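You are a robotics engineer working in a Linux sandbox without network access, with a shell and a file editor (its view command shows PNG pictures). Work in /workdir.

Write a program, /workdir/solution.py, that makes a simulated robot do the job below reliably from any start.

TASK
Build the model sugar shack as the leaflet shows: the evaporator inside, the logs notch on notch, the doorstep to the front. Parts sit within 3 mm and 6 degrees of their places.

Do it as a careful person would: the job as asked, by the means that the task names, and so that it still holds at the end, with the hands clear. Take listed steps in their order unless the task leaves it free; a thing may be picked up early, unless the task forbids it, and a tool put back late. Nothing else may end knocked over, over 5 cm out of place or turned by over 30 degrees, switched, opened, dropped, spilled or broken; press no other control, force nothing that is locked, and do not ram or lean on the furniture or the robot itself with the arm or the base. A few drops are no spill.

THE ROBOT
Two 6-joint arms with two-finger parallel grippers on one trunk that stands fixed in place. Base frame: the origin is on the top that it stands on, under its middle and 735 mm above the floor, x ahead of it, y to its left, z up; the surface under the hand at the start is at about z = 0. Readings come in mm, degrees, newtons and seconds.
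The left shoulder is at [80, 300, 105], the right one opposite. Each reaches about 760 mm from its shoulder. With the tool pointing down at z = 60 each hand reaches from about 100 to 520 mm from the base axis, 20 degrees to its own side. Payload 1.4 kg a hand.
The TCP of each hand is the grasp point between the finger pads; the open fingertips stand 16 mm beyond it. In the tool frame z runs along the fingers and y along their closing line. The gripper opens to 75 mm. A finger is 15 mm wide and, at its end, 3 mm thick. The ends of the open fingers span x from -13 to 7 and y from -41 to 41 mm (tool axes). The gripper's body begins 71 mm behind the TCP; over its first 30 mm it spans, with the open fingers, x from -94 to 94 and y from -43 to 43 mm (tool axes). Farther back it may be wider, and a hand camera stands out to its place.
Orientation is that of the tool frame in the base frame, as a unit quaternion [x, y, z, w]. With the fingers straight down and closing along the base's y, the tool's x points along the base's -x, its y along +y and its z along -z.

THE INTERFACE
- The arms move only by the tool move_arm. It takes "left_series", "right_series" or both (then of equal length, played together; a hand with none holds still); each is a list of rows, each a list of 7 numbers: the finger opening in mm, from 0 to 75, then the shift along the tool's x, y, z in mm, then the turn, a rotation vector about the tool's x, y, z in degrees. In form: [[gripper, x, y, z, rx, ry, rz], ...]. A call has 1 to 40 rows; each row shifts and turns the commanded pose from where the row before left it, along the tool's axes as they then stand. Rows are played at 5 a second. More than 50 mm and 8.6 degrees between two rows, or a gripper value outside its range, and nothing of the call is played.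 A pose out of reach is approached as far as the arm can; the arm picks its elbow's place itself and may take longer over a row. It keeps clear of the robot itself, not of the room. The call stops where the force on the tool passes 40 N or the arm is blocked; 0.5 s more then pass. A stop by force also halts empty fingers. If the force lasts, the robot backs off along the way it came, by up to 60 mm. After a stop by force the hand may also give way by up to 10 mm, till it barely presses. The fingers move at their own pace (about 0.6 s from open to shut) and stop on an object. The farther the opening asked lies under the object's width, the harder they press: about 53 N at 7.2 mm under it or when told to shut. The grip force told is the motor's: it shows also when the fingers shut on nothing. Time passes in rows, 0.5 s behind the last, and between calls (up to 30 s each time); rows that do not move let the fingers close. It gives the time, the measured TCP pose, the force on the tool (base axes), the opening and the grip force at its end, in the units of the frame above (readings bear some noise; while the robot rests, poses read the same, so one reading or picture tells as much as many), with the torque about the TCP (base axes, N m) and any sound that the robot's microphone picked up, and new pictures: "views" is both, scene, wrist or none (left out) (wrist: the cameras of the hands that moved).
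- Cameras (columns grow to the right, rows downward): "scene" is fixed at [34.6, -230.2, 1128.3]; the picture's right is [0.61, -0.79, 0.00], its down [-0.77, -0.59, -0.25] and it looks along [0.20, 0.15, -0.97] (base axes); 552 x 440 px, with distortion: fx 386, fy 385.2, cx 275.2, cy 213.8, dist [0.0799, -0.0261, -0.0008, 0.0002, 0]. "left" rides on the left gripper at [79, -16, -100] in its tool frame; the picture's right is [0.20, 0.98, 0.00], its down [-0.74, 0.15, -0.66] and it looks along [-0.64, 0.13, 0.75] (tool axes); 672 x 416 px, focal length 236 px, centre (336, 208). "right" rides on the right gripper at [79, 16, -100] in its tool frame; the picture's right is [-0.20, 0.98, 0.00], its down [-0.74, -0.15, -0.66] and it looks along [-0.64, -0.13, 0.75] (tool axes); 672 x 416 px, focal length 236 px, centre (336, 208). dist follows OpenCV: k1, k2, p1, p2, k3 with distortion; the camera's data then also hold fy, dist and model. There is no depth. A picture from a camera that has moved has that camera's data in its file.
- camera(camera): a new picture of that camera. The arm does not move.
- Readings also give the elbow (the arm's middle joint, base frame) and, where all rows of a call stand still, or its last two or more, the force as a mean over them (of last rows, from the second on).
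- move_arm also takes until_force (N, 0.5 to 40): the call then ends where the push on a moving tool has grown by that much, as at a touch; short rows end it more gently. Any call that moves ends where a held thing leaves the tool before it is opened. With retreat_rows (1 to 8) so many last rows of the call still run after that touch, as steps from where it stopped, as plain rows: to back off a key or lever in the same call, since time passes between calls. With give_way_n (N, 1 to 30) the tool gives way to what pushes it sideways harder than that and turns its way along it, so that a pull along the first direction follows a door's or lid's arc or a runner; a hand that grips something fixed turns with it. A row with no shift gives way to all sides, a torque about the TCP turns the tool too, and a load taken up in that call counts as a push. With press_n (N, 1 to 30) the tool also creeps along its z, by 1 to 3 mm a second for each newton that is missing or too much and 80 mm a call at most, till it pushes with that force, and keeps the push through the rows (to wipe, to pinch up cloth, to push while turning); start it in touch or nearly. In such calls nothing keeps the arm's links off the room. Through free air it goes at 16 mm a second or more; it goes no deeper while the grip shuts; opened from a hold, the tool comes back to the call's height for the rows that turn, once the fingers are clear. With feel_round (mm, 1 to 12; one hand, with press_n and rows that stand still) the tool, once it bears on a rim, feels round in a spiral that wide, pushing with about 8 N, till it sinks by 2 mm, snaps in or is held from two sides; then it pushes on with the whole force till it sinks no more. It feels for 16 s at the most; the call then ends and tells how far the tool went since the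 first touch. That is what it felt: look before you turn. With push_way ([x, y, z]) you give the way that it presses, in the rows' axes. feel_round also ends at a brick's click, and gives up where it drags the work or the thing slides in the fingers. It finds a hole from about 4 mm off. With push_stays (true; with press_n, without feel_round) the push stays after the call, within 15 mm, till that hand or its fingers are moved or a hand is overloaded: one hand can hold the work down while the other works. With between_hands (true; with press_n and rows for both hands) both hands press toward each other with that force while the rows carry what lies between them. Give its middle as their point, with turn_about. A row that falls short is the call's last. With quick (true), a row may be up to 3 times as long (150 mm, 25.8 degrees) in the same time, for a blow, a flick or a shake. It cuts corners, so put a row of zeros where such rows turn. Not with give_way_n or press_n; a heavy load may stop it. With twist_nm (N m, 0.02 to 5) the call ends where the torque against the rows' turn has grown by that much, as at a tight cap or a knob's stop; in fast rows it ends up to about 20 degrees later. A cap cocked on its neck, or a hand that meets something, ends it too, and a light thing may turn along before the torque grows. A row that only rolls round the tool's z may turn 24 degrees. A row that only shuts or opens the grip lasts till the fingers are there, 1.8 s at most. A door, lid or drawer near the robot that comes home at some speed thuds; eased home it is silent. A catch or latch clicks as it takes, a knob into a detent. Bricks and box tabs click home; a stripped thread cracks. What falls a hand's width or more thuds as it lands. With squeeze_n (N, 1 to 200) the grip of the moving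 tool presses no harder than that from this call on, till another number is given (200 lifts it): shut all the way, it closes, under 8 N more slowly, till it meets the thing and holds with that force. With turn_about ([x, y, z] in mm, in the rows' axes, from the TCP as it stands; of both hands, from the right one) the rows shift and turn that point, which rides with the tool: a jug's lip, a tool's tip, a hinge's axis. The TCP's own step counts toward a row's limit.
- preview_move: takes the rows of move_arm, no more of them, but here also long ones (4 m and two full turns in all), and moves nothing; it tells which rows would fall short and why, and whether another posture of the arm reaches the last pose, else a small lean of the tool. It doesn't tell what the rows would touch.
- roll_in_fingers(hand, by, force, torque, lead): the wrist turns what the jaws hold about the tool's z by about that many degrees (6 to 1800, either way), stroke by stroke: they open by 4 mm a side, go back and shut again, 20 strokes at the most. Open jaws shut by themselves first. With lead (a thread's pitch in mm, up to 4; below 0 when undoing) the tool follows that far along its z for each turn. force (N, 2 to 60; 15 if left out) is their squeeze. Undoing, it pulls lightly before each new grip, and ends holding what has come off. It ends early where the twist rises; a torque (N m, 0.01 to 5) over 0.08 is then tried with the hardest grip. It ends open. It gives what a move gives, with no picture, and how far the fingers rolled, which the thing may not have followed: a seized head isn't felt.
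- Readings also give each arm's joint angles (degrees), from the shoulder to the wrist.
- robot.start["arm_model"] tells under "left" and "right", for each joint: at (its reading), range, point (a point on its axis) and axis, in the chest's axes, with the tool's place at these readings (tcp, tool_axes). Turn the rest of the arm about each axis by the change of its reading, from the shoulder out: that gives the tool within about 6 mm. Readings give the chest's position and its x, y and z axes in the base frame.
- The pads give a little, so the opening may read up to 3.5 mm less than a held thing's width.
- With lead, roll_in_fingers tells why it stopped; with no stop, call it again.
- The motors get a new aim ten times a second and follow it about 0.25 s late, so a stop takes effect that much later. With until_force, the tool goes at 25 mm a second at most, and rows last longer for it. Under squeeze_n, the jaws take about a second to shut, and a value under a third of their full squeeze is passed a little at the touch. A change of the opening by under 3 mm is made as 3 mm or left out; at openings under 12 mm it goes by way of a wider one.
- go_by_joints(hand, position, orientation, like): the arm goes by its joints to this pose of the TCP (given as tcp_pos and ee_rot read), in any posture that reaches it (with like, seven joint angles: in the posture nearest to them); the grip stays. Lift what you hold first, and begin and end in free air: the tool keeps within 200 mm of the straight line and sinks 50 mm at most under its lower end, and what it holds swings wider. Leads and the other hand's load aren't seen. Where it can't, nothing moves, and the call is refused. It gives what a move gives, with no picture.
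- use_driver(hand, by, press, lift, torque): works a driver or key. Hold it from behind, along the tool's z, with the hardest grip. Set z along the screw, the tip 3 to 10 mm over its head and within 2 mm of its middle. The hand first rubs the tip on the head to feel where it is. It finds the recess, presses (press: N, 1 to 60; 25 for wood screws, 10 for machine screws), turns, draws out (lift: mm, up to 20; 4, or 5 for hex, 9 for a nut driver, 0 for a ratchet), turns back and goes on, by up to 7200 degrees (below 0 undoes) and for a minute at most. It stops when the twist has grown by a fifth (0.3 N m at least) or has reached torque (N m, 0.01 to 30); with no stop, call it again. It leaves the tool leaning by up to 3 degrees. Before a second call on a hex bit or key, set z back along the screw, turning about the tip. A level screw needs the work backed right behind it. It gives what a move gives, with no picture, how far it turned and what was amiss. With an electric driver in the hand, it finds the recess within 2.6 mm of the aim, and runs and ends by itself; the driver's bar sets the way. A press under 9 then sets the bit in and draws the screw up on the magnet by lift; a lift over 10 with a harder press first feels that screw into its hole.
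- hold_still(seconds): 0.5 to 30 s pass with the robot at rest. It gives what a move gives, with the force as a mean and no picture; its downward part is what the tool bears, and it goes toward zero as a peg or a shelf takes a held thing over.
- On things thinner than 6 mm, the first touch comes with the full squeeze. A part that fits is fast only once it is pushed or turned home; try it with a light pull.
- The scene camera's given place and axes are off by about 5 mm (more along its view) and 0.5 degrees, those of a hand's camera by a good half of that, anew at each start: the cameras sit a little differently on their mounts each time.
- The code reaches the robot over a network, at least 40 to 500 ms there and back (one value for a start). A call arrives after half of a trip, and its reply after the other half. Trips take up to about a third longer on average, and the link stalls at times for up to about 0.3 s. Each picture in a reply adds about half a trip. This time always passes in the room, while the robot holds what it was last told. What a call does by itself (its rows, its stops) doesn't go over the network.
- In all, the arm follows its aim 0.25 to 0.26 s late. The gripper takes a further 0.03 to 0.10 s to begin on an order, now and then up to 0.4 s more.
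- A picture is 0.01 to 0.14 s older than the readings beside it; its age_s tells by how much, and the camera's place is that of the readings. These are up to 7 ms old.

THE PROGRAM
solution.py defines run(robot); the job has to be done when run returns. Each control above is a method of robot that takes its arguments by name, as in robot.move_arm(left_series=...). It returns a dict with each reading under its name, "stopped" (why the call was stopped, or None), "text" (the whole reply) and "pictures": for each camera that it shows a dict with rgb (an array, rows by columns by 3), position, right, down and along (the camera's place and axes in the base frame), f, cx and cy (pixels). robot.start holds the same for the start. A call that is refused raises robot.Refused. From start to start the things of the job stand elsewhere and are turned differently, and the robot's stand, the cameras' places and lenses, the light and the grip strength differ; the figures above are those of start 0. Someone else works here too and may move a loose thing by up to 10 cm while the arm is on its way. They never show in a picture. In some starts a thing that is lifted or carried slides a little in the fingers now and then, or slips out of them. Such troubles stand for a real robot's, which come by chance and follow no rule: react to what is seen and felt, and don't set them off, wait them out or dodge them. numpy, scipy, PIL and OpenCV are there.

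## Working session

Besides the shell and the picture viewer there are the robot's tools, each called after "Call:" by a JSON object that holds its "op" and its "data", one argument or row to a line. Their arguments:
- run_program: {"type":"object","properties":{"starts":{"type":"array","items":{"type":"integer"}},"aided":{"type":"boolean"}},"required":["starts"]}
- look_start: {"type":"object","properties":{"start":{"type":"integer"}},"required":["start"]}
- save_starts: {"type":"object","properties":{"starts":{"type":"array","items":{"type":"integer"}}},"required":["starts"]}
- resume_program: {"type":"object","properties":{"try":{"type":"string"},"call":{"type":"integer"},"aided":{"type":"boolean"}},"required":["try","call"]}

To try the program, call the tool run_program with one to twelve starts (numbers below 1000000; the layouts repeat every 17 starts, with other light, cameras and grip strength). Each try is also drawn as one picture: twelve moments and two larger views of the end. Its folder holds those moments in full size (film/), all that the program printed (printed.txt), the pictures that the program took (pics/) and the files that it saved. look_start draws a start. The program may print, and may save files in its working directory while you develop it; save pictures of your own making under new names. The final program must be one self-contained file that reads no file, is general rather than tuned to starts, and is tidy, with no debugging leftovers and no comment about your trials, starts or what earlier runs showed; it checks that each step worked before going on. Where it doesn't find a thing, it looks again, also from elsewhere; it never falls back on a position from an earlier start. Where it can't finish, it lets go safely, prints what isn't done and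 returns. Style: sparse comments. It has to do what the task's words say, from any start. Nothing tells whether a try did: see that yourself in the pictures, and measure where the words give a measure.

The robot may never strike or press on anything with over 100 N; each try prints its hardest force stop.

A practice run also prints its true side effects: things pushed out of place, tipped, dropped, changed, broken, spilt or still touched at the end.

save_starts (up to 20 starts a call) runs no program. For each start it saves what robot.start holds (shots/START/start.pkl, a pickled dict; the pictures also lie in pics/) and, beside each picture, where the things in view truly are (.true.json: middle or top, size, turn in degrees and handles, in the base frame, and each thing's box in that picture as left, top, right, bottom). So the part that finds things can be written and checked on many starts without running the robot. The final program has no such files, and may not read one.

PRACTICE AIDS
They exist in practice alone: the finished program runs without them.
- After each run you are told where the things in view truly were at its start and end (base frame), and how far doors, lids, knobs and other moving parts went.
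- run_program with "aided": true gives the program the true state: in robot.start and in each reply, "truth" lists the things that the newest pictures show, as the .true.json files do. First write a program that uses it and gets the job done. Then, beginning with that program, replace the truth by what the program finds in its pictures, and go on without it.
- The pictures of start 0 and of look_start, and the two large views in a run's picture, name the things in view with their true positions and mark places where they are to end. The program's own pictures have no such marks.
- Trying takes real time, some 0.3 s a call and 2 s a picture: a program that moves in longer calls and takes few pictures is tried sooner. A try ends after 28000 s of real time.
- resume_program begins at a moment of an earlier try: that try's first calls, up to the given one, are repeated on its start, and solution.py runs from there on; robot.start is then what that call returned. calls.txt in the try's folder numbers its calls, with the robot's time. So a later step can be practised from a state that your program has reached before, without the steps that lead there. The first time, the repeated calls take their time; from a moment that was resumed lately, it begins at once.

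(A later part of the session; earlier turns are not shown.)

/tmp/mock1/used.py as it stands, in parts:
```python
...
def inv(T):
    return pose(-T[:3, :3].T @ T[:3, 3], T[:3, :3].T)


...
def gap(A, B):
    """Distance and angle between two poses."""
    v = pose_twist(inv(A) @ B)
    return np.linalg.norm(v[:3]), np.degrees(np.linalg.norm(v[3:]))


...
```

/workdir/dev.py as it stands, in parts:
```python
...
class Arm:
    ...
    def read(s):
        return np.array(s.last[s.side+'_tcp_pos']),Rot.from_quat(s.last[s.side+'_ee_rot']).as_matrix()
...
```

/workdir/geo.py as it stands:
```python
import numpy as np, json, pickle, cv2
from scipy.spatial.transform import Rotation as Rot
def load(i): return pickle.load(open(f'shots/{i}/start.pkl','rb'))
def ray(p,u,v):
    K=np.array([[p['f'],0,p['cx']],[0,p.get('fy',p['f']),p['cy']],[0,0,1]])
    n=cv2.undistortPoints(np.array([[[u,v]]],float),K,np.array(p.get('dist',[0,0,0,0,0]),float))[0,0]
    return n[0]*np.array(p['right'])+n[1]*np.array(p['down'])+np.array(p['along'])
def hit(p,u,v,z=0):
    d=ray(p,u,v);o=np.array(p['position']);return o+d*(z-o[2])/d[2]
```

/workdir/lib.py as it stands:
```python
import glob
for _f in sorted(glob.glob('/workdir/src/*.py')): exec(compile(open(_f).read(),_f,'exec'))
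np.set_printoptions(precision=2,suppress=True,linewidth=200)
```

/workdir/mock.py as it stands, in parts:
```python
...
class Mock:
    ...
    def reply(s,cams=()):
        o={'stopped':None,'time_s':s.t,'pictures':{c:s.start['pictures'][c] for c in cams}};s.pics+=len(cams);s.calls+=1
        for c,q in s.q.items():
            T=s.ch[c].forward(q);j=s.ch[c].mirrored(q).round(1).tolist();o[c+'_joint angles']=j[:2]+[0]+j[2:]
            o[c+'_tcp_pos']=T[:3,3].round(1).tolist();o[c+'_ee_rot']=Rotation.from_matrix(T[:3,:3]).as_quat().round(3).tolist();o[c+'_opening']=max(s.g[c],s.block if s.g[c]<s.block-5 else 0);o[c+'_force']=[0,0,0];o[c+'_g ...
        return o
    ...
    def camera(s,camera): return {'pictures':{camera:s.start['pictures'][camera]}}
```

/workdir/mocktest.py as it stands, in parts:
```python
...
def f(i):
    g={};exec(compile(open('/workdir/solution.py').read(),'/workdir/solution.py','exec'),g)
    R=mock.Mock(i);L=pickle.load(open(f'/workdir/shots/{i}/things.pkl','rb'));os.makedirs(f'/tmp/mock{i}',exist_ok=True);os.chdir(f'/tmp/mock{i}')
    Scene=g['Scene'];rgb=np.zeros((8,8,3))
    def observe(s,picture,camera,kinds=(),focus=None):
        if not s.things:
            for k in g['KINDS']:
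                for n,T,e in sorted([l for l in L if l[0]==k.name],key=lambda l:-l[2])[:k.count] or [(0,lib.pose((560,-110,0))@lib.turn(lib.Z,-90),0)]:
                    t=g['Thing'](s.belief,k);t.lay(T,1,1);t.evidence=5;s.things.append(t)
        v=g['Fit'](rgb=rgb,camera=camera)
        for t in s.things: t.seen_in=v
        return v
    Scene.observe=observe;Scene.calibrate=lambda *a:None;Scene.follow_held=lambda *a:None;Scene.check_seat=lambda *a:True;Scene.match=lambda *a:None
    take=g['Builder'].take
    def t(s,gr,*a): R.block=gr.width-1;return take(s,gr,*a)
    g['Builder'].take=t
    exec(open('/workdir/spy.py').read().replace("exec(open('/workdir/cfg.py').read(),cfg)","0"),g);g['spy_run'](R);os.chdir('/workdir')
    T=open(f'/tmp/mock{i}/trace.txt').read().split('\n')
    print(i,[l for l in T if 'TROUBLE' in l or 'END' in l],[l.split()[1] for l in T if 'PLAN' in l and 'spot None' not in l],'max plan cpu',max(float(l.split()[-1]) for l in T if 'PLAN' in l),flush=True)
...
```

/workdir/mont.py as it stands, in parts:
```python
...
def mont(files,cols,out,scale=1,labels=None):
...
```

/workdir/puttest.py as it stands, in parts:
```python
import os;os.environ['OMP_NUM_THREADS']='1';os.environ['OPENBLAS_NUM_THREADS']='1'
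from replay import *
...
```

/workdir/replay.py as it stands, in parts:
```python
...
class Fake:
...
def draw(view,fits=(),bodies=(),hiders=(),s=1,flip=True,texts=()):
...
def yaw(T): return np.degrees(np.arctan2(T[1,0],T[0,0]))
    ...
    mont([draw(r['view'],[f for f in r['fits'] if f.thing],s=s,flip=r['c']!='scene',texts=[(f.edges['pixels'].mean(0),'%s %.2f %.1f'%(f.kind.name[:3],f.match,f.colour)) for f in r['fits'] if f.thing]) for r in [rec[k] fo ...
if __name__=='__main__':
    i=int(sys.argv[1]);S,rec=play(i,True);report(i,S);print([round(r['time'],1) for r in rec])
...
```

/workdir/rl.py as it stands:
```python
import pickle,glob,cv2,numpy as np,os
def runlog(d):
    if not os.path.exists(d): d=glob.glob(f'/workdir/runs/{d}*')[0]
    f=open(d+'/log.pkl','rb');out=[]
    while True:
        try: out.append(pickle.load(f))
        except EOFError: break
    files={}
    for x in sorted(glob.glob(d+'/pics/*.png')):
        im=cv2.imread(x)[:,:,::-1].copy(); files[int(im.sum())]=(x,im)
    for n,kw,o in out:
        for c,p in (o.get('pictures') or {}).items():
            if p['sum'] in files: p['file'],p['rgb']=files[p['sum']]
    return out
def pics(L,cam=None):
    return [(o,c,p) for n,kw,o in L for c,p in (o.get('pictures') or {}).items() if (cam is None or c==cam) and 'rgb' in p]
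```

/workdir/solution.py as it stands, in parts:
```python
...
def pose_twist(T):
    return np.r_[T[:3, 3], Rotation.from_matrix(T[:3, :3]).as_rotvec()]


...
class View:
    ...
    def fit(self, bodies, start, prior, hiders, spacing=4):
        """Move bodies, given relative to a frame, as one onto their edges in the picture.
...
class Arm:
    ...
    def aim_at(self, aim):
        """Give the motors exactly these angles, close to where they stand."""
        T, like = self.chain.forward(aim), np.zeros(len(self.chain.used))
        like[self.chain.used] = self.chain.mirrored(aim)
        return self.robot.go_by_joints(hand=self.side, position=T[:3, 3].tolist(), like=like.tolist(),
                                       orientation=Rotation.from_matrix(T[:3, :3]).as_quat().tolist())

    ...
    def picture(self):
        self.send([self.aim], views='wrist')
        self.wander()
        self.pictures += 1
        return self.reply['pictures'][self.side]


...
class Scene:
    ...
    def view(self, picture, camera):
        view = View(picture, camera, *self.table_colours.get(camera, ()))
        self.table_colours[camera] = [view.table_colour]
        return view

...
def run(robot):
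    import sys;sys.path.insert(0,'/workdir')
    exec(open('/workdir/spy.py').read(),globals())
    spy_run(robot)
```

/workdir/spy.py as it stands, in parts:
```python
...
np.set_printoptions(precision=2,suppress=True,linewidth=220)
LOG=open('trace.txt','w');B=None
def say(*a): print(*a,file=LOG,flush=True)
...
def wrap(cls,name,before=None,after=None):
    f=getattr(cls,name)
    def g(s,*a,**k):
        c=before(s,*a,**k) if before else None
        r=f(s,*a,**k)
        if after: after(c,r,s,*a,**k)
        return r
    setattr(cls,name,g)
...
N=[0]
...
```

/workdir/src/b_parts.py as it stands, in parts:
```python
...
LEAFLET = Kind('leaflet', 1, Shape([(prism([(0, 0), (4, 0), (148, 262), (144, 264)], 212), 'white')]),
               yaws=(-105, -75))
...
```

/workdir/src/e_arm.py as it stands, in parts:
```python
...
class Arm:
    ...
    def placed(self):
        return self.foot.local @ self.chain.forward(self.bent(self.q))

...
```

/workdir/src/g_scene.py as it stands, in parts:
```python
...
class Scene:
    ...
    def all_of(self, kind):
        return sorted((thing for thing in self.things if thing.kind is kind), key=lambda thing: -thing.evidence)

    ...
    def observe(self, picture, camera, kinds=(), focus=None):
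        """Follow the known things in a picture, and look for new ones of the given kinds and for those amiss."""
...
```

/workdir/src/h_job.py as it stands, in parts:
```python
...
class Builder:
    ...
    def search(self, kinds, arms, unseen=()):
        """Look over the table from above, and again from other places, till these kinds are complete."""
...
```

View /workdir/view/a.png

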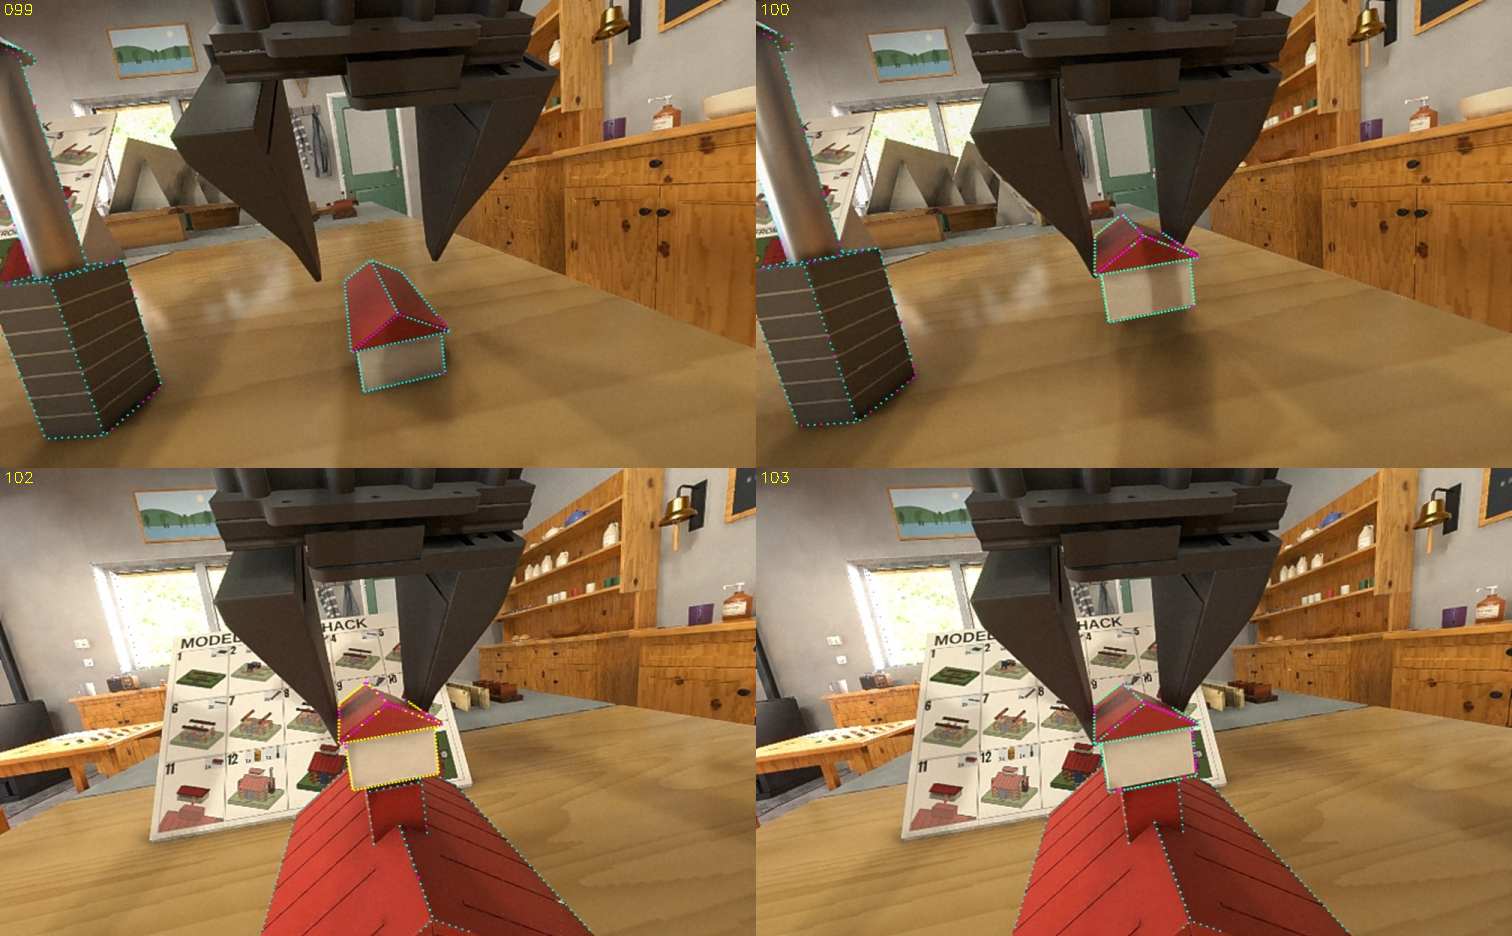

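```bash
cd /workdir && cat > ev.py <<'EOF'
import re,sys,glob,numpy as np
np.set_printoptions(precision=1,suppress=True,linewidth=200)
V=lambda s:[np.array(x.split(),float) for x in re.findall(r'\[([-\d. e]+)\]',s)]
px=[]
for d in sorted(glob.glob('runs/%s_*'%sys.argv[1])):
    L=open(d+'/trace.txt').read().split('\n');out=[];step='';low='';prev=''
    for i,l in enumerate(L):
        if l.startswith('STEP'): step=' '.join(l.split()[1:3])
        if 'LOWER' in l: low='after block %.1f'%V(l)[0][2] if 'False' in l else ''
        if 'PUT' in l and 0: low=''
        if 'look #' in l: low=''
        if 'held fit' in l and 'held fit' not in prev:
            p=float(re.search(r'px([\d.]+)',l)[1]);v=V(l)
            if p>0 and len(v)>1:
                px.append(p)
                if abs(v[1]).max()>0 : out.append('  %s px%.1f m%s %s %s'%(step,p,re.search(r' m([\d.]+)',l)[1],v[1],low))
            elif p==0 and len(v)>1 and (abs(v[1][:3]).max()>3 or abs(v[1][3:]).max()>3): out.append('  FIRST %s m%s %s'%(step,re.search(r' m([\d.]+)',l)[1],v[1]))
        prev=l
    print(d);print('\n'.join(out[:14]))
print(np.percentile(px,[50,75,90,95,98]))
EOF
python3 ev.py 016
```

```text
runs/016_start0
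  1 evaporator px1.2 m0.94 [ 0.  -0.   0.4 -0.  -1.   0. ] 
  1 evaporator px0.6 m0.88 [-0.7 -0.1  0.5  0.1  0.1  0. ] after block 5.7
  5 long px0.4 m0.91 [ 0.5 -0.1 -0.1  0.1 -0.1 -0. ] 
  9 long px0.4 m0.90 [ 0.1 -0.1 -0.8  0.1  0.3 -0. ] 
  10 short px0.5 m0.91 [-0.1 -0.1 -0.2  0.1  0.3 -0.1] 
  17 cupola px1.2 m0.73 [ 2.3 -0.  -3.2  0.1  0.1  0. ] after block 5.9
  17 cupola px1.4 m0.74 [-3.  -0.1  3.1  0.3 -1.1  0.2] after block 7.1
  17 cupola px1.0 m0.75 [ 2.   0.  -1.9  0.1  0.8  0.1] after block 15.8
  17 cupola px0.8 m0.73 [-1.8 -0.2  1.6  0.2 -0.7  0.1] after block 6.9
runs/016_start1
  0 door px0.5 m0.97 [ 0.5  0.2 -0.7 -0.1  0.  -0. ] 
  1 evaporator px3.5 m0.76 [ 1.6 -0.1 -1.7 -0.1  6.  -0.1] 
  1 evaporator px1.6 m0.65 [ 3.  -0.3 -1.6  0.1  3.  -0.3] 
  1 evaporator px1.3 m0.77 [-2.3  0.   0.7 -0.  -2.5  0. ] after block 5.1
  1 evaporator px1.7 m0.66 [ 2.8 -0.3 -0.7  0.1  3.6 -0.2] after block 3.1
  1 evaporator px1.3 m0.72 [-2.5  0.2  0.8 -0.1 -3.2  0.1] after block 4.8
  1 evaporator px0.8 m0.80 [ 0.3 -0.  -0.3 -0.1  1.1 -0.1] after block 3.0
  1 evaporator px0.6 m0.78 [-0.1  0.  -0.2 -0.  -1.1 -0. ] after block 4.9
  1 evaporator px3.4 m0.61 [ 2.7 -0.3 -1.6  0.1 -1.2 -0.3] after block 3.5
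  1 evaporator px3.0 m0.72 [-2.5  0.2  1.7 -0.   1.2  0.2] after block 7.2
  1 evaporator px0.7 m0.83 [-2.4  0.3  2.2 -0.1 -6.2  0.4] after block 4.9
  FIRST 1 evaporator m0.86 [-2.   0.1  3.5 -0.1 -0.  -0.1]
  1 evaporator px0.7 m0.95 [ 0.6  0.  -0.1 -0.1  0.1  0.1] 
runs/016_start11
  0 door px0.5 m0.96 [ 0.4  0.1 -1.2 -0.2 -0.1 -0.1] 
  4 long px0.5 m0.90 [-0.2 -0.1 -0.2 -0.  -0.2 -0. ] 
  5 long px0.4 m0.88 [ 0.1 -0.2 -0.9  0.   0.2 -0.1] 
  12 long px0.6 m0.93 [ 0.1 -0.1  0.   0.  -0.  -0.1] 
  13 long px0.3 m0.90 [ 0.1 -0.1 -1.   0.   0.5 -0.1] after block 2.5
  13 long px0.4 m0.90 [-0.1  0.1  0.4 -0.1 -0.1  0.1] after block 3.1
runs/016_start2
  5 long px0.5 m0.84 [ 2.4 -0.2 -2.3  0.1  0.5 -0. ] 
  12 long px0.5 m0.95 [-0.1 -0.1 -0.8  0.   0.1 -0.1] 
  14 gable px3.4 m0.96 [ 0.7  0.1  2.1  0.  -2.2  0.2] after block 2.5
  15 gable px0.6 m0.92 [-0.  -0.  -1.7  0.1 -0.3  0.1] 
  16 roof px0.9 m0.90 [ 0.7 -0.1 -0.7 -0.3  0.3 -0.2] 
  16 roof px1.0 m0.96 [-0.6  0.   0.6  0.1 -0.1  0.2] after block 4.0
runs/016_start3
  1 evaporator px1.1 m0.88 [ 0.6 -0.  -0.2  0.2 -1.   0.1] 
  4 long px0.5 m0.90 [-0.2 -0.1 -0.8  0.1  0.6 -0. ] 
  5 long px0.7 m0.89 [-0.3 -0.1 -0.6  0.1  0.5  0. ] 
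  8 long px0.4 m0.90 [ 0.  -0.1 -1.   0.1  0.3 -0.1] 
  9 long px0.6 m0.95 [-0.2 -0.1 -0.5  0.1  0.3 -0.1] 
  12 long px0.3 m0.89 [-0.3 -0.1 -0.4  0.1  0.1 -0.1] 
  13 long px0.5 m0.91 [ 0.2  0.1 -0.5 -0.   0.2 -0.2] 
  FIRST 16 roof m0.93 [ 3.4 -0.6 -0.9  0.2  0.1 -0.2]
  16 roof px6.1 m0.98 [ 2.9  0.2  4.6 -0.1 -0.2  0.1] 
  17 cupola px0.7 m0.74 [ 1.2 -0.  -1.6  0.2  0.   0.2] after block 14.5
  17 cupola px1.0 m0.68 [-2.  -0.2  2.   0.3 -0.8  0.1] after block 6.9
  17 cupola px1.1 m0.71 [ 2.3  0.1 -2.5  0.1  0.7  0.1] after block 6.8
  17 cupola px1.4 m0.69 [-2.8 -0.1  1.2 -0.1 -2.4 -0.3] after block 7.8
  FIRST 17 cupola m0.70 [-3.7 -0.  -0.4  0.1 -4.  -0.1]
runs/016_start4
  1 evaporator px0.8 m0.83 [-0.5  0.1  0.6  0.1 -0.9 -0. ] 
  15 gable px0.4 m0.90 [ 0.5 -0.   0.9  0.2  0.4  0.1] after block 2.6
  17 cupola px0.5 m0.74 [-1.3  0.1  1.3  0.  -0.8  0.2] 
  17 cupola px0.3 m0.72 [-0.7  0.1  0.2 -0.  -0.9  0.3] 
runs/016_start5
  1 evaporator px0.6 m0.92 [ 0.2  0.1 -1.  -0.  -1.2 -0. ] 
  4 long px0.5 m0.93 [-0.3 -0.1  0.   0.1 -0.2  0. ] 
  5 long px1.0 m0.94 [-0.5 -0.  -0.7 -0.  -0.   0. ] 
  8 long px0.9 m0.91 [-0.2 -0.1 -0.3  0.   0.7  0.1] after block 3.2
  9 long px0.4 m0.87 [ 0.8 -0.2 -1.3  0.1  0.3 -0.1] 
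  10 short px0.4 m0.84 [-0.1 -0.1 -0.4  0.  -0.2 -0.1] after block 2.3
  14 gable px0.4 m0.87 [-0.3  0.1 -0.2 -0.2 -0.7  0. ] 
runs/016_start7
  1 evaporator px1.0 m0.95 [ 0.1  0.  -0.2  0.  -0.8 -0.1] 
  8 long px0.7 m0.93 [ 0.2 -0.1  0.   0.1 -0.4 -0.1] 
  9 long px0.5 m0.86 [-0.2 -0.1 -0.8  0.2  0.4 -0.1] 
  13 long px0.2 m0.90 [ 0.2 -0.1 -0.8  0.   0.3 -0.2] 
  15 gable px8.1 m0.87 [ 1.9  0.1  3.6 -0.2 -2.5  0. ] 
  17 cupola px5.3 m0.89 [ 0.7 -0.1  3.5  0.2 -1.8 -0.2] 
  17 cupola px0.6 m0.74 [-0.5  0.  -0.7 -0.1 -1.3 -0.1] 
  17 cupola px0.1 m0.70 [ 4.4 -0.1 -3.4  0.1  2.5  0.1] after block 8.3
  17 cupola px2.3 m0.70 [-4.4  0.   3.1 -0.  -2.3  0. ] after block 14.9
  17 cupola px0.1 m0.76 [-0.4  0.  -1.1 -0.  -1.3 -0. ] after block 8.8
  17 cupola px1.8 m0.71 [ 2.4 -0.   0.8 -0.1  3.3 -0.1] after block 10.1
  17 cupola px0.9 m0.67 [ 2.7 -0.1 -3.2  0.1  0.6  0.1] after block 6.8
  17 cupola px1.0 m0.70 [-2.2  0.   2.8 -0.  -0.4 -0. ] after block 15.8
  17 cupola px1.5 m0.71 [-2.9  0.   0.3  0.  -3.1 -0. ] after block 6.4
[0.2 0.3 0.5 1.  1.7]
```

```bash
cd /workdir && cat > sm.py <<'EOF'
import re,sys,glob,numpy as np
V=lambda s:[np.array(x.split(),float) for x in re.findall(r'\[([-\d. e]+)\]',s)]
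for d in sorted(sum([glob.glob('runs/%s*'%a) for a in sys.argv[1:]],[])):
    out=[];last=None
    for l in open(d+'/trace.txt'):
        w=l.split()
        if l.startswith('STEP'):
            if w[1]!=last: out.append(' | %s%s'%(w[2][:2],w[1]))
            last=w[1]
        if ' PLAN' in l: out.append(' %s%s%s'%('L' if ' left' in l else 'R',re.search(r'tilt (\d+)',l)[1],'' if 'spot None' in l else '*'))
        if 'LOWER' in l: out.append(' ok' if 'True' in l else ' x%.0f'%V(l)[0][2])
        if 'CHECK' in l and 'False' in l: out.append(' BAD')
        if 'TROUBLE' in l: out.append(' !'+''.join(x[0] for x in w[-6:-2]))
        if 'SEARCH' in l and last: out.append(' S')
        if 'Traceback' in l: out.append(' CRASH')
        if l.startswith('END'): out.append(' END '+w[1])
    s=''.join(out);s=re.sub(r'\| (..\d+) ([LR]\d+) ok (?=\||END)','',s)
    print(d[5:],s[:int(700)])
EOF
python3 sm.py 016
```

```text
016_start0  | ev1 R20 x6 ok | cu17 R40 x6 x7 x16 x7 !giip x6 x7 x7 x8 !giip ok R10* ok L20 x6 x6 x6 x6 !giip x6 x6 x6 x6 !giip !stcd x6 x6 x6 x6 !giip !stcd x6 x7 x6 x6 !giip !stcd END t1343
016_start1  | ev1 L0 x5 x3 x5 x3 !giip x5 x3 x7 x5 !giip ok L0 ok | sh2 L0 !nlap L0 !nlap L0 !nlap L10 !nlap L10 !nlap L20 ok | sh3 L10 !nlap L0* !aiih !tsld !aiih !tsld !aiih !tsld !aiih !tsld !aiih END t575
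016_start11  | lo4 L0 !nlap S L0 !nlap L0 ok | lo8 L30 S L10 ok | lo9 L0 !nlap L0 L0 L0 L0 R40 ok | sh11 !itbf S L10 ok | lo12 L0 !nlap L10 ok | lo13 L0 x3 x3 x3 x3 !giip x4 x3 x3 x3 !giip !tlld x3 x3 x3 x3 !giip !tlld x3 x3 x3 x3 !giip !tlld x3 x3 x3 x3 !giip !tlld x3 x3 x3 x3 !giip END t1584
016_start2  | ga14 R30 x2 ok | ga15 R17* ok L10 ok | ro16 L40 x4 ok | cu17 L30 x6 x6 x6 x6 !giip x6 x6 x7 x6 !giip !stcd x6 x6 x6 x6 !giip !stcd x6 x6 x6 x6 !giip !stcd x6 x6 x6 x6 !giip !stcd x6 x6 x6 x6 !giip END t1557
016_start3  | ga14 L20 !sifs R20 x4 x3 x4 x4 !giip ok L10 ok | ga15 L20 R30 x3 x3 x3 x3 !giip ok L20 ok | cu17 L20 !nwiw S L20 x6 x6 x6 x6 !giip ok L20 x6 x6 x6 x6 !giip x6 x6 x6 x6 !giip ok R0* ok R30 x6 x6 x6 x6 !giip x6 x6 x6 x6 !giip ok R40 x15 x7 x8 x8 !giip x7 x7 x7 x8 !giip x3 L40 x6 x6 x6 x7 !giip END t2176
016_start4  | ga14 R0 x3 x4 x5 x4 !giip x4 ok | ga15 R20* x2 L20 L10 !sifs L10 L20 x3 x3 ok | cu17 R20 x7 x7 x7 x7 !giip x7 x7 x7 x7 !giip ok R40 !nwiw S R10 x7 x7 x7 x7 !giip ok L40 x5 x5 x5 x6 !giip x5 x5 x5 x5 !giip ok R40 !nwiw S L0* ok R40 x6 x6 x7 x7 !giip S ok R40 x7 x7 x7 x7 !giip END t1814
016_start5  | do0 !dtip S !itbf S R0 ok | sh2 L0 !nlap L0 !nlap L0 !nlap L0 !nlap L0 ok | lo5 L0 !nlap L0 ok | sh7 L0 x2 ok | lo8 L10 x3 x3 ok | sh10 L0 x2 ok | sh11 L0 x7 x7 x7 x7 !giip x7 x7 x7 x7 !giip !tsld x7 ok | lo13 L10 !nlap L10 ok | ga14 R40 x3 ok | ga15 R30 R30 R30 R41 R40 R41 R24 R40 R41 !sifs R24 END t1740
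016_start7  | ga14 R20 x3 ok | ro16 R10* ok L20 ok | cu17 L20 x6 x6 x7 x6 !giip x6 x6 x6 x6 !giip ok L20 x6 x6 x6 x7 !giip x6 x6 x6 x6 !giip ok L40 x8 x8 x15 x9 !giip x9 x9 x10 x10 !giip !stcd x10 x7 x7 x16 !giip !stcd x6 x6 x9 x10 !giip END t1385
```

```bash
cd /workdir && cat > snap.py <<'EOF'
import pickle,numpy as np,glob,io,os,cv2
def dump(g,obj,path):
    names={id(v):k for k,v in g.items() if isinstance(v,(g['Kind'],g['Shape'],type)) and k[0]!='_' and (k.isupper() or k in('Builder','Scene','Thing','Arm','Chain','Frame','Belief','Step','Shape','Kind'))}
    class P(pickle.Pickler):
        def persistent_id(s,o):
            if id(o) in names: return names[id(o)]
            if isinstance(o,g['View']) or type(o).__name__=='Count': return 'none'
    with open(path,'wb') as f: P(f,4).dump(obj)
def load(g,path):
    class U(pickle.Unpickler):
        def persistent_load(s,k): return None if k=='none' else g[k]
    with open(path,'rb') as f: return U(f).load()
EOF
cat >> spy.py <<'EOF'
import snap
def snapshot(s,picture,camera,kinds=(),focus=None):
    if B is None or picture['rgb'].shape[0]<50 or os.getcwd().startswith('/tmp/mock'): return
    os.makedirs('snap',exist_ok=True);keep=s.outlines;s.outlines={};R=[a.reply for a in s.arms]
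    for a in s.arms: a.reply={k:v for k,v in a.reply.items() if k!='pictures'}
    pic={**picture,'rgb':cv2.imencode('.png',picture['rgb'])[1]}
    snap.dump(globals(),dict(B=B,picture=pic,camera=camera,kinds=list(kinds),focus=focus),'snap/%03d.pkl'%(N[0]+1));s.outlines=keep
    for a,r in zip(s.arms,R): a.reply=r
wrap(Scene,'observe',snapshot)
EOF
cat > rerun.py <<'EOF'
"replay a try's log through its own program, to make snapshots"
import os,sys;os.environ['OMP_NUM_THREADS']='1';os.environ['OPENBLAS_NUM_THREADS']='1'
sys.path.insert(0,'/workdir')
from rl import *
from multiprocessing import Pool
class Done(BaseException): pass
class Mock:
    class Refused(Exception): pass
    def __init__(s,d): s.L=runlog(d);s.start=s.L[0][2];s.k=1
    def __getattr__(s,n):
        def f(**kw):
            if s.k>=len(s.L): raise Done
            m,k,o=s.L[s.k]
            same=m==n and set(k)==set(kw) and all(np.shape(kw[a])==np.shape(k[a]) and np.allclose(kw[a],k[a],atol=.05) for a in kw if not isinstance(kw[a],str))
            if not same:
                if n=='go_by_joints': raise s.Refused('refused')
                print('diverged at',s.k);raise Done
            s.k+=1;return o
        return f
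def f(d):
    d=os.path.abspath(d);R=Mock(d);g={};exec(compile(open(d+'/solution.py').read(),'sol','exec'),g);os.chdir(d)
    exec(open('/workdir/spy.py').read().replace("open('trace.txt','w')","open('trace2.txt','w')"),g)
    try: g['spy_run'](R)
    except Done: pass
    print(d,R.k,len(R.L),flush=True)
if __name__=='__main__':
    with Pool(2,maxtasksperchild=1) as p: p.map(f,[os.path.abspath(a) for a in sys.argv[1:]],1)
EOF
cat > sn.py <<'EOF'
import os;os.environ.setdefault('OMP_NUM_THREADS','1');os.environ.setdefault('OPENBLAS_NUM_THREADS','1')
import lib,snap
from lib import *
from mont import mont
from replay import draw,yaw
def get(run,n):
    s=Fit(**snap.load(vars(lib),'/workdir/runs/%s/snap/%03d.pkl'%(run,n)));s.picture['rgb']=cv2.imdecode(s.picture['rgb'],1);s.S=s.B.scene
    s.arm=next((a for a in s.S.arms if a.camera is s.camera),None);return s
def tw(T): v=pose_twist(T);return np.r_[v[:3],np.degrees(v[3:])]
def werr(A,T): return np.r_[A[:3,3]-T[:3,3],np.degrees(Rotation.from_matrix(A[:3,:3]@T[:3,:3].T).as_rotvec())]
def crop(view,fit,s=4,pad=25,dots=True,size=None):
    P=fit.edges['pixels'];lo=np.maximum(P.min(0)-pad,0).astype(int);hi=np.minimum(P.max(0)+pad,(view.width,view.height)).astype(int)
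    if size: s=size/(hi-lo).max()
    im=cv2.resize(view.rgb[lo[1]:hi[1],lo[0]:hi[0],::-1].astype(np.uint8),None,fx=s,fy=s,interpolation=cv2.INTER_CUBIC)
    if dots:
        for p,m in zip(P,fit.matched): cv2.circle(im,tuple(np.int32(((p-lo+.5)*s-.5)*16)),20,(255,255,0) if m else (255,0,255),-1,cv2.LINE_AA,4)
    im=im[::-1,::-1]
    if size: im=np.pad(im,((0,size+2-im.shape[0]),(0,size+2-im.shape[1]),(0,0)))
    return im.copy()
EOF
cat mont.py; time python3 rerun.py runs/016_start{1,5,11,3,4,7,0,2} 2>&1 | grep "^/\|diverged\|Error"
```

```text
import cv2,numpy as np,sys
def mont(files,cols,out,scale=1,labels=None):
    ims=[cv2.imread(f) if isinstance(f,str) else f for f in files]
    if scale!=1: ims=[cv2.resize(i,None,fx=scale,fy=scale,interpolation=cv2.INTER_CUBIC if scale>1 else cv2.INTER_AREA) for i in ims]
    h=max(i.shape[0] for i in ims);w=max(i.shape[1] for i in ims)
    rows=(len(ims)+cols-1)//cols
    M=np.zeros((h*rows,w*cols,3),np.uint8)
    for k,i in enumerate(ims):
        i=i.copy()
        if labels: cv2.putText(i,str(labels[k]),(3,14),0,0.5,(0,255,255),1)
        M[k//cols*h:k//cols*h+i.shape[0],k%cols*w:k%cols*w+i.shape[1]]=i
    cv2.imwrite(out,M)
if __name__=='__main__':
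    mont(sys.argv[4:],int(sys.argv[2]),sys.argv[1],float(sys.argv[3]),[f.split('/')[-1][:-4] for f in sys.argv[4:]])
def crop(f,x0,y0,x1,y1,s=4,flip=True,gain=1):
    im=cv2.imread(f)
    if flip: im=im[::-1,::-1]
    im=(255*(im/255.)**(1/gain)).astype(np.uint8)
    return cv2.resize(im[y0:y1,x0:x1],None,fx=s,fy=s,interpolation=cv2.INTER_CUBIC)
Still running in the background as job /tmp/bash_jobs.1000/3129a5936c3c (pid 5119).
```

```bash
cd /workdir && tail -9 /tmp/bash_jobs.1000/3129a5936c3c/stdout; du -sh runs/016_start1/snap; grep -B3 "does not lie" runs/016_start1/trace.txt | grep "PLAN\|look" | cut -c1-200 | head -8;  grep -B3 "does not lie" runs/016_start5/trace.txt | grep "look" | cut -c1-200 | head -8; grep -B3 "does not lie" runs/016_start11/trace.txt | grep "look" | cut -c1-200 | head -8
```

```text
    return cv2.resize(im[y0:y1,x0:x1],None,fx=s,fy=s,interpolation=cv2.INTER_CUBIC)
/workdir/runs/016_start1 449 449
/workdir/runs/016_start11 1278 1278
/workdir/runs/016_start3 1742 1742
/workdir/runs/016_start5 1082 1082
/workdir/runs/016_start4 1602 1602
/workdir/runs/016_start7 1430 1430
/workdir/runs/016_start0 1220 1220
/workdir/runs/016_start2 1266 1266
62M	runs/016_start1/snap
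  look #63 left call 376 shift [-0.67 -0.04 -0.44 -0.27  0.06  0.08] lea0.93 bas0.95 lon0.95 lon0.91 lon0.98 lon0.96 sho0.83 sho0.91 sho0.93 sho0.82 sho0.94 + [] - [] ? []
  look #64 left call 379 shift [-0.79  1.09 -0.65 -0.01 -0.06  0.09] lon0.96 lon0.93 lon0.92 lon0.93 sho0.95 sho0.84 sho0.85 + [] - [] ? []
  look #65 left call 382 shift [0.12 0.44 0.41 0.02 0.09 0.01] lea0.87 lon0.98 lon0.97 lon0.83 lon0.99 lon0.88 sho0.98 sho0.85 + [] - [] ? []
  look #66 left call 385 shift [ 0.36  0.75  0.69  0.12  0.09 -0.01] lon0.84 lon0.92 sho0.84 sho0.89 sho0.90 + [] - [] ? []
  look #67 left call 388 shift [ 0.26 -0.86  0.06  0.03  0.13  0.  ] lon0.95 lon0.89 lon0.89 sho0.90 sho0.84 + [] - [] ? []
  look #73 left call 435 shift [ 0.88 -0.02  0.7  -0.02  0.16 -0.05] lon0.93 lon0.96 lon0.91 sho0.85 + [] - [] ? []
  look #83 left call 324 shift [-0.28  0.24 -0.72 -0.25  0.04  0.03] lea0.94 lon0.97 lon0.89 lon0.92 lon1.00 sho0.86 sho1.00 sho0.89 sho0.98 + [] - [] ? []
  look #84 left call 327 shift [-0.28 -0.29 -0.06 -0.14  0.04 -0.01] lea1.00 lon1.00 lon0.97 lon0.94 lon0.94 lon0.99 sho0.92 sho0.92 sho1.00 + [] - [] ? []
  look #85 left call 330 shift [ 0.33 -0.44 -0.1   0.04 -0.15 -0.23] lea0.94 roo0.90 gab1.00 lon0.96 lon0.98 lon0.95 sho0.91 sho0.80 sho0.92 + [] - [] ? []
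  look #86 left call 333 shift [1.05 1.   0.55 0.11 0.21 0.14] lea0.84 lon0.95 lon0.98 lon0.97 sho0.95 sho0.92 sho0.90 + [] - [] ? []
  look #102 left call 448 shift [-1.32 -1.1  -0.77 -0.18  0.04 -0.17] lon0.89 lon0.91 sho0.86 + [] - [] ? []
  look #158 left call 958 shift [-1.28 -0.14  1.52  0.17 -0.16 -0.06] lea1.00 bas0.98 lon0.94 + [] - [] ? []
  look #90 left call 388 shift [-1.22 -0.98 -0.05 -0.4  -0.03 -0.15] lon0.85 lon0.87 lon0.81 lon0.93 lon0.99 lon0.99 sho0.93 sho0.82 + [] - [] ? []
  look #118 left call 477 shift [ 0.23  0.25 -0.91 -0.14  0.21  0.04] lea0.82 lon0.94 lon0.88 lon0.99 lon0.86 lon0.92 lon0.94 + [] - [] ? []
  look #147 left call 677 shift [-0.95 -1.21 -0.    0.05  0.05  0.12] bar1.00 gab0.98 lon0.88 lon0.89 + [] - [] ? []
  look #167 left call 841 shift [-0.84  0.33 -0.16  0.02 -0.14  0.09] lea0.97 gab1.00 lon0.89 lon0.86 + [] - [] ? []
```

```bash
cd /workdir && python3 - <<'EOF'
from sn import *
ims=[]
for run,n in (('016_start1',63),('016_start1',64),('016_start5',83),('016_start5',158),('016_start11',90),('016_start11',147)):
    s=get(run,n);T0=s.focus.placed();v=s.S.observe(s.picture,s.camera,s.kinds,s.focus)
    F=[f for f in v.fits if f.thing is s.focus][0]
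    print(run,n,tw(inv(T0)@s.focus.placed()),T0[:3,2],[(round(f.match,2),round(f.score,2),round(tw(inv(T0)@s.camera.placed()@f.frame)[3])) for f in v.fits if f.kind is s.focus.kind and gap(T0,s.camera.placed()@f.frame)[0]<8])
    ims.append(crop(v,F,size=450))
mont(ims,3,'view/a.png')
EOF
for i in 0 1 2 3 4 5 7 11; do grep -m1 -B400 "searched" runs/016_start$i/trace.txt | grep -c "look #"; grep -m1 searched runs/016_start$i/trace.txt | cut -c1-60; done
```

```text
016_start1 63 [ -0.26   0.51  -0.02 149.99   0.1   -0.15] [ 0. -0.  1.] [(np.float64(0.85), np.float64(0.34), 0), (np.float64(0.84), np.float64(0.34), 0), (np.float64(0.85), np.float64(0.35), 0), (np.float64(0.9), np.float64(0.36), 30), (np.float64(0.75), np.float64(0.29), 60), (np.float64(0.66), np.float64(0.26), 90), (np.float64(0.75), np.float64(0.31), 120), (np.float64(0.82), np.float64(0.37), 150)]
016_start1 64 [  0.13   0.13  -0.01 149.98  -0.04  -0.11] [0. 0. 1.] [(np.float64(0.93), np.float64(0.36), 0), (np.float64(0.91), np.float64(0.36), 0), (np.float64(0.88), np.float64(0.36), 0), (np.float64(0.85), np.float64(0.38), 30), (np.float64(0.7), np.float64(0.28), 60), (np.float64(0.62), np.float64(0.26), 90), (np.float64(0.7), np.float64(0.29), 120), (np.float64(0.85), np.float64(0.4), 150)]
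016_start5 83 [-0.34  0.01  0.01 30.02 -0.08 -0.08] [0. 0. 1.] [(np.float64(0.94), np.float64(0.43), 0), (np.float64(0.95), np.float64(0.43), 0), (np.float64(0.95), np.float64(0.43), 0), (np.float64(0.95), np.float64(0.43), 0), (np.float64(0.89), np.float64(0.45), 30), (np.float64(0.8), np.float64(0.36), 60), (np.float64(0.69), np.float64(0.3), 90), (np.float64(0.81), np.float64(0.33), 120), (np.float64(0.9), np.float64(0.42), 150)]
016_start5 158 [-0.26 -0.46 -0.23 29.93 -0.04  0.23] [-0.49 -0.07 -0.87] [(np.float64(0.95), np.float64(0.4), 0), (np.float64(0.97), np.float64(0.4), 0), (np.float64(0.94), np.float64(0.42), 30), (np.float64(0.93), np.float64(0.4), 60), (np.float64(0.85), np.float64(0.36), 90), (np.float64(0.72), np.float64(0.33), 120), (np.float64(0.8), np.float64(0.34), 150)]
016_start11 90 [ 0.03 -0.25  0.09 30.04 -0.07 -0.08] [ 0. -0.  1.] [(np.float64(0.93), np.float64(0.44), 0), (np.float64(0.93), np.float64(0.44), 0), (np.float64(0.94), np.float64(0.44), 0), (np.float64(0.93), np.float64(0.44), 0), (np.float64(0.93), np.float64(0.48), 30), (np.float64(0.74), np.float64(0.34), 60), (np.float64(0.7), np.float64(0.32), 90), (np.float64(0.63), np.float64(0.29), 120), (np.float64(0.9), np.float64(0.44), 150)]
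016_start11 147 [ 0.61  0.51  0.03 29.97 -0.01  0.16] [-0.  0.  1.] [(np.float64(0.8), np.float64(0.34), 0), (np.float64(0.79), np.float64(0.34), 0), (np.float64(0.89), np.float64(0.37), 30), (np.float64(0.74), np.float64(0.29), 60), (np.float64(0.76), np.float64(0.3), 90), (np.float64(0.9), np.float64(0.36), 120), (np.float64(0.78), np.float64(0.33), 150)]
12
 searched; missing [] t81 [('lea', 550, 143), ('lon', 351, 2
38
 searched; missing [] t234 [('bas', 401, 130), ('lon', 427, 
33
 searched; missing [] t234 [('bas', 372, 138), ('lon', 397, 
13
 searched; missing [] t96 [('lea', 495, 97), ('lon', 365, 29
13
 searched; missing [] t89 [('lea', 562, -79), ('lon', 417, 1
69
 searched; missing ['gable'] t458 [('lon', 410, 249), ('sho'
12
 searched; missing [] t80 [('lon', 413, 266), ('lon', 357, 2
69
 searched; missing ['leaflet'] t416 [('lon', 410, 285), ('ba
```

View /workdir/view/a.png

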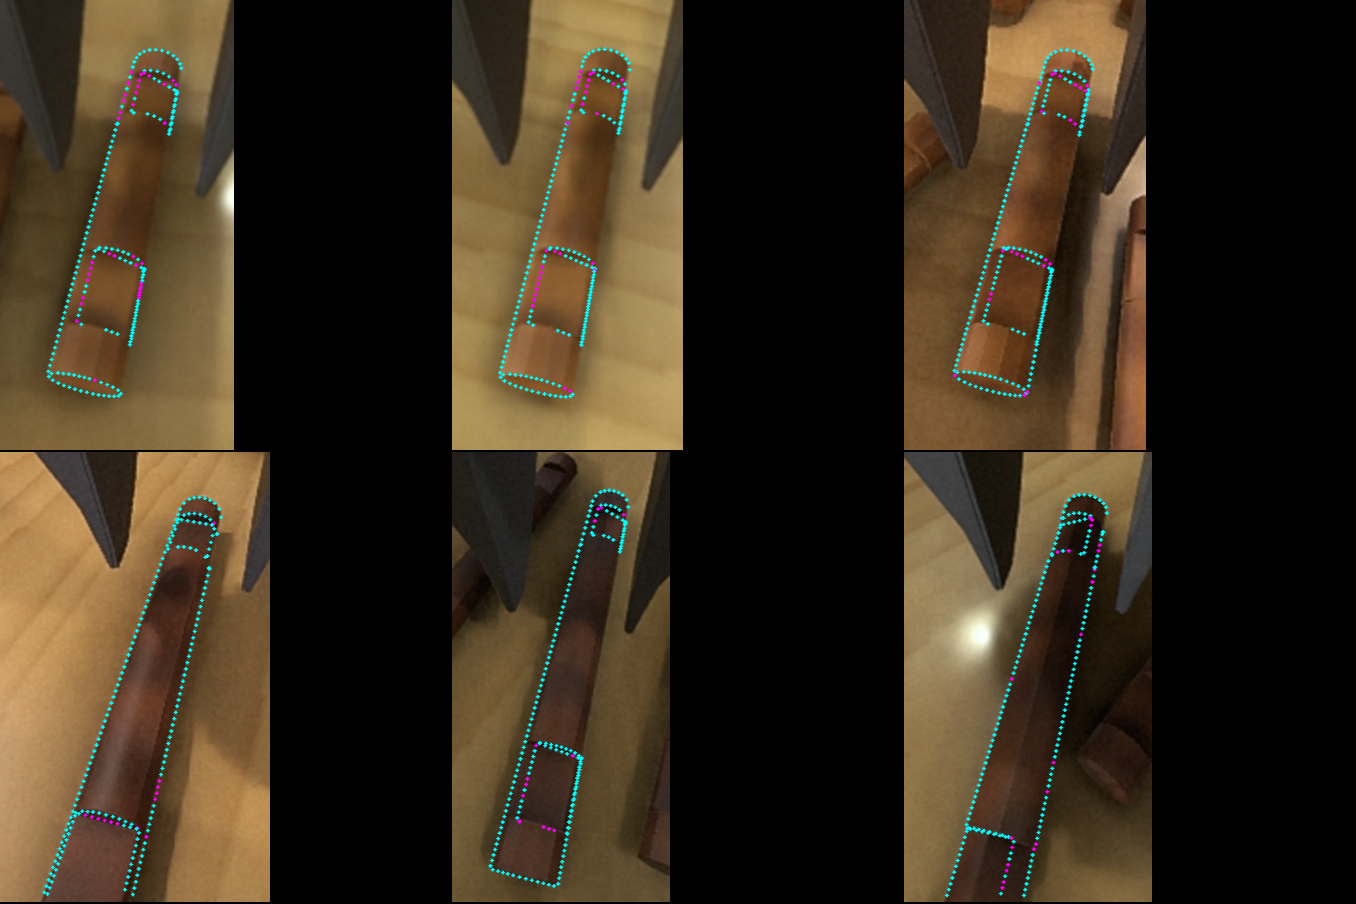

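```bash
cd /workdir && for i in 1 2 5 11; do echo == $i; grep -m1 -B400 "searched" runs/016_start$i/trace.txt | grep "look #" | sed 's/call.*\] \(.*\) + / + /; s/call.*\]  + / + /' | grep -v "+ \[\] - \[\] ? \[\]" | sed "s/'//g; s/ - \[\]//; s/ ? \[\]//; s/ + \[\]//; s/  look //; s/ log//g" | tr '\n' ';' | cut -c1-900; echo; done; grep -m1 searched runs/016_start5/trace.txt;  grep -m1 searched runs/016_start11/trace.txt
```

```text
== 1
#1 right  + [chimney, gable, evaporator, door] - [evaporator];#2 right  + [barrel];#3 right  + [gable, long, short];#4 right  + [short];#37 right  + [leaflet];

== 2
#1 right  + [cupola, door, long, evaporator, short, short, short];#2 right  + [gable, long, barrel];#3 right  + [gable];#4 right  + [gable];#5 right  + [chimney];#19 right  + [leaflet];#32 left  ? [leaflet];

== 5
#1 right  + [base, evaporator] ? [long];#2 right  + [roof, long] ? [long];#3 right  + [long, long] ? [long];#4 right  + [long, gable, leaflet] ? [long];#5 right  + [door] - [long];#7 right  + [short];#8 right  + [short, short];#10 right  ? [leaflet];#11 right  ? [leaflet];#12 right  ? [leaflet];#13 left  ? [leaflet];#48 left  + [gable];#49 left  ? [gable];#50 left  ? [gable];#51 left  ? [gable];#52 left  - [gable];#67 left  ? [short];#69 left  + [gable, door];

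== 11
#1 right  + [long, door, long];#2 right  + [long, short, short, short];#3 right  + [evaporator];#4 right  + [gable, barrel];#8 right  + [chimney];#11 right  + [gable];#23 right  + [leaflet];#24 right  - [leaflet];

 searched; missing ['gable'] t458 [('lon', 410, 249), ('sho', 467, 362), ('lon', 355, 251), ('sho', 461, 468), ('sho', 454, 415), ('chi', 368, -432), ('cup', 493, -324), ('bar', 388, -280), ('bas', 161, -36), ('eva', 238, -251), ('roo', 392, 40), ('lon', 514, 237), ('lon', 274, 175), ('lon', 467, 244), ('lon', 209, 230), ('gab', 125, -308), ('lea', 555, 63), ('doo', 287, -157), ('sho', 259, 345), ('sho', 311, 386), ('sho', 273, 448), ('gab', 647, -371)]
 searched; missing ['leaflet'] t416 [('lon', 410, 285), ('bas', 345, 68), ('lon', 362, 297), ('sho', 435, 470), ('lon', 459, 286), ('sho', 422, 549), ('sho', 461, 428), ('roo', 415, -145), ('cup', 473, -439), ('lon', 314, 281), ('doo', 225, 85), ('lon', 262, 302), ('lon', 159, 312), ('sho', 230, 554), ('sho', 283, 415), ('sho', 276, 471), ('eva', 169, -214), ('gab', 142, -104), ('bar', 262, -170), ('chi', 193, -349), ('gab', 396, -343)]
```

```bash
cd /workdir && python3 - <<'EOF'
from replay import *
ims=[]
for i in range(17):
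    st=geo.load(i);S=Scene(Fake(st));v=S.observe(st['pictures']['scene'],S.overhead,[LEAFLET])
    F=v.__dict__.get('fits',[]);L=S.all_of(LEAFLET)
    print(i,[(round(t.evidence,1),t.placed()[:2,3].round().tolist(),round(yaw(t.placed()))) for t in L],[(float(round(f.match,2)),float(round(f.colour,1)),float(round(f.share,1)),int(f.count)) for f in F])
    ims.append(draw(v,F[:2],flip=False)[0:200,150:480])
mont(ims,5,'view/a.png',1,list(range(17)))
EOF
```

```text
0 [(np.float64(1.5), [569.0, 142.0], -93)] [(1.0, 1.9, 1.0, 136), (0.44, 0.9, 1.0, 127), (0.27, 0.9, 0.7, 144), (0.3, 1.1, 0.6, 158)]
1 [] [(0.47, 1.2, 0.7, 115), (0.45, 1.2, 0.7, 119), (0.21, 0.4, 0.8, 119), (0.22, 0.7, 0.9, 84)]
2 [] [(0.71, 1.6, 0.9, 139), (0.76, 1.8, 1.0, 154), (0.71, 1.6, 0.9, 139), (0.75, 1.8, 1.0, 145)]
3 [(np.float64(1.4), [505.0, 96.0], -92)] [(0.68, 1.3, 0.7, 56), (0.83, 1.8, 1.0, 114), (0.37, 1.4, 0.5, 50), (0.41, 1.4, 0.5, 51)]
4 [(np.float64(1.1), [562.0, -48.0], -90)] [(0.9, 1.8, 1.0, 62), (0.15, 0.9, 0.9, 77), (0.16, 1.0, 0.7, 68), (0.32, 1.2, 0.5, 73)]
5 [] [(0.47, 1.2, 0.7, 87), (0.32, 1.4, 0.8, 97), (0.36, 1.0, 1.0, 168), (0.38, 1.3, 0.8, 91)]
6 [] [(0.62, 1.8, 0.7, 60), (0.63, 1.9, 1.0, 142), (0.61, 1.6, 0.7, 71), (0.18, 1.4, 0.9, 65)]
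7 [] [(0.25, 0.8, 1.0, 142), (0.58, 1.4, 1.0, 135), (0.39, 1.1, 1.0, 144), (0.32, 0.9, 0.8, 147)]
8 [(np.float64(1.1), [576.0, 13.0], -90)] [(0.53, 1.5, 0.9, 75), (0.92, 1.7, 0.9, 73), (0.88, 0.7, 0.2, 42), (0.69, 1.6, 0.4, 54)]
9 [(np.float64(1.4), [559.0, 25.0], -91)] [(0.96, 1.9, 1.0, 123), (0.39, 1.4, 0.7, 79), (0.26, 1.1, 1.0, 164), (0.42, 0.6, 1.0, 152)]
10 [] [(0.52, 1.4, 1.0, 129), (0.69, 1.8, 1.0, 131), (0.31, 1.4, 1.0, 169), (0.49, 1.3, 0.9, 122)]
11 [] [(0.4, 1.3, 1.0, 137), (0.58, 1.9, 1.0, 133), (0.39, 0.9, 1.0, 132), (0.31, 1.2, 0.9, 104)]
12 [] [(0.73, 1.9, 1.0, 133), (0.52, 1.1, 1.0, 154), (0.73, 1.9, 1.0, 133), (0.73, 1.9, 1.0, 133)]
13 [] [(0.7, 1.8, 1.0, 126), (0.66, 1.8, 1.0, 128), (0.66, 1.8, 1.0, 127), (0.7, 1.8, 1.0, 128)]
14 [] [(0.28, -0.1, 1.0, 228), (0.28, 0.8, 1.0, 137), (0.25, 0.8, 1.0, 157), (0.43, 0.8, 1.0, 175)]
15 [(np.float64(1.3), [541.0, 70.0], -89)] [(0.92, 1.8, 0.9, 119), (0.41, 1.2, 0.7, 73), (0.75, 1.1, 0.9, 85), (0.41, 1.2, 0.7, 73)]
16 [(np.float64(1.4), [575.0, 68.0], -90)] [(0.82, 1.9, 1.0, 129), (0.35, 1.2, 0.9, 97), (0.08, 1.1, 0.8, 58), (0.18, 1.0, 0.8, 81)]
```

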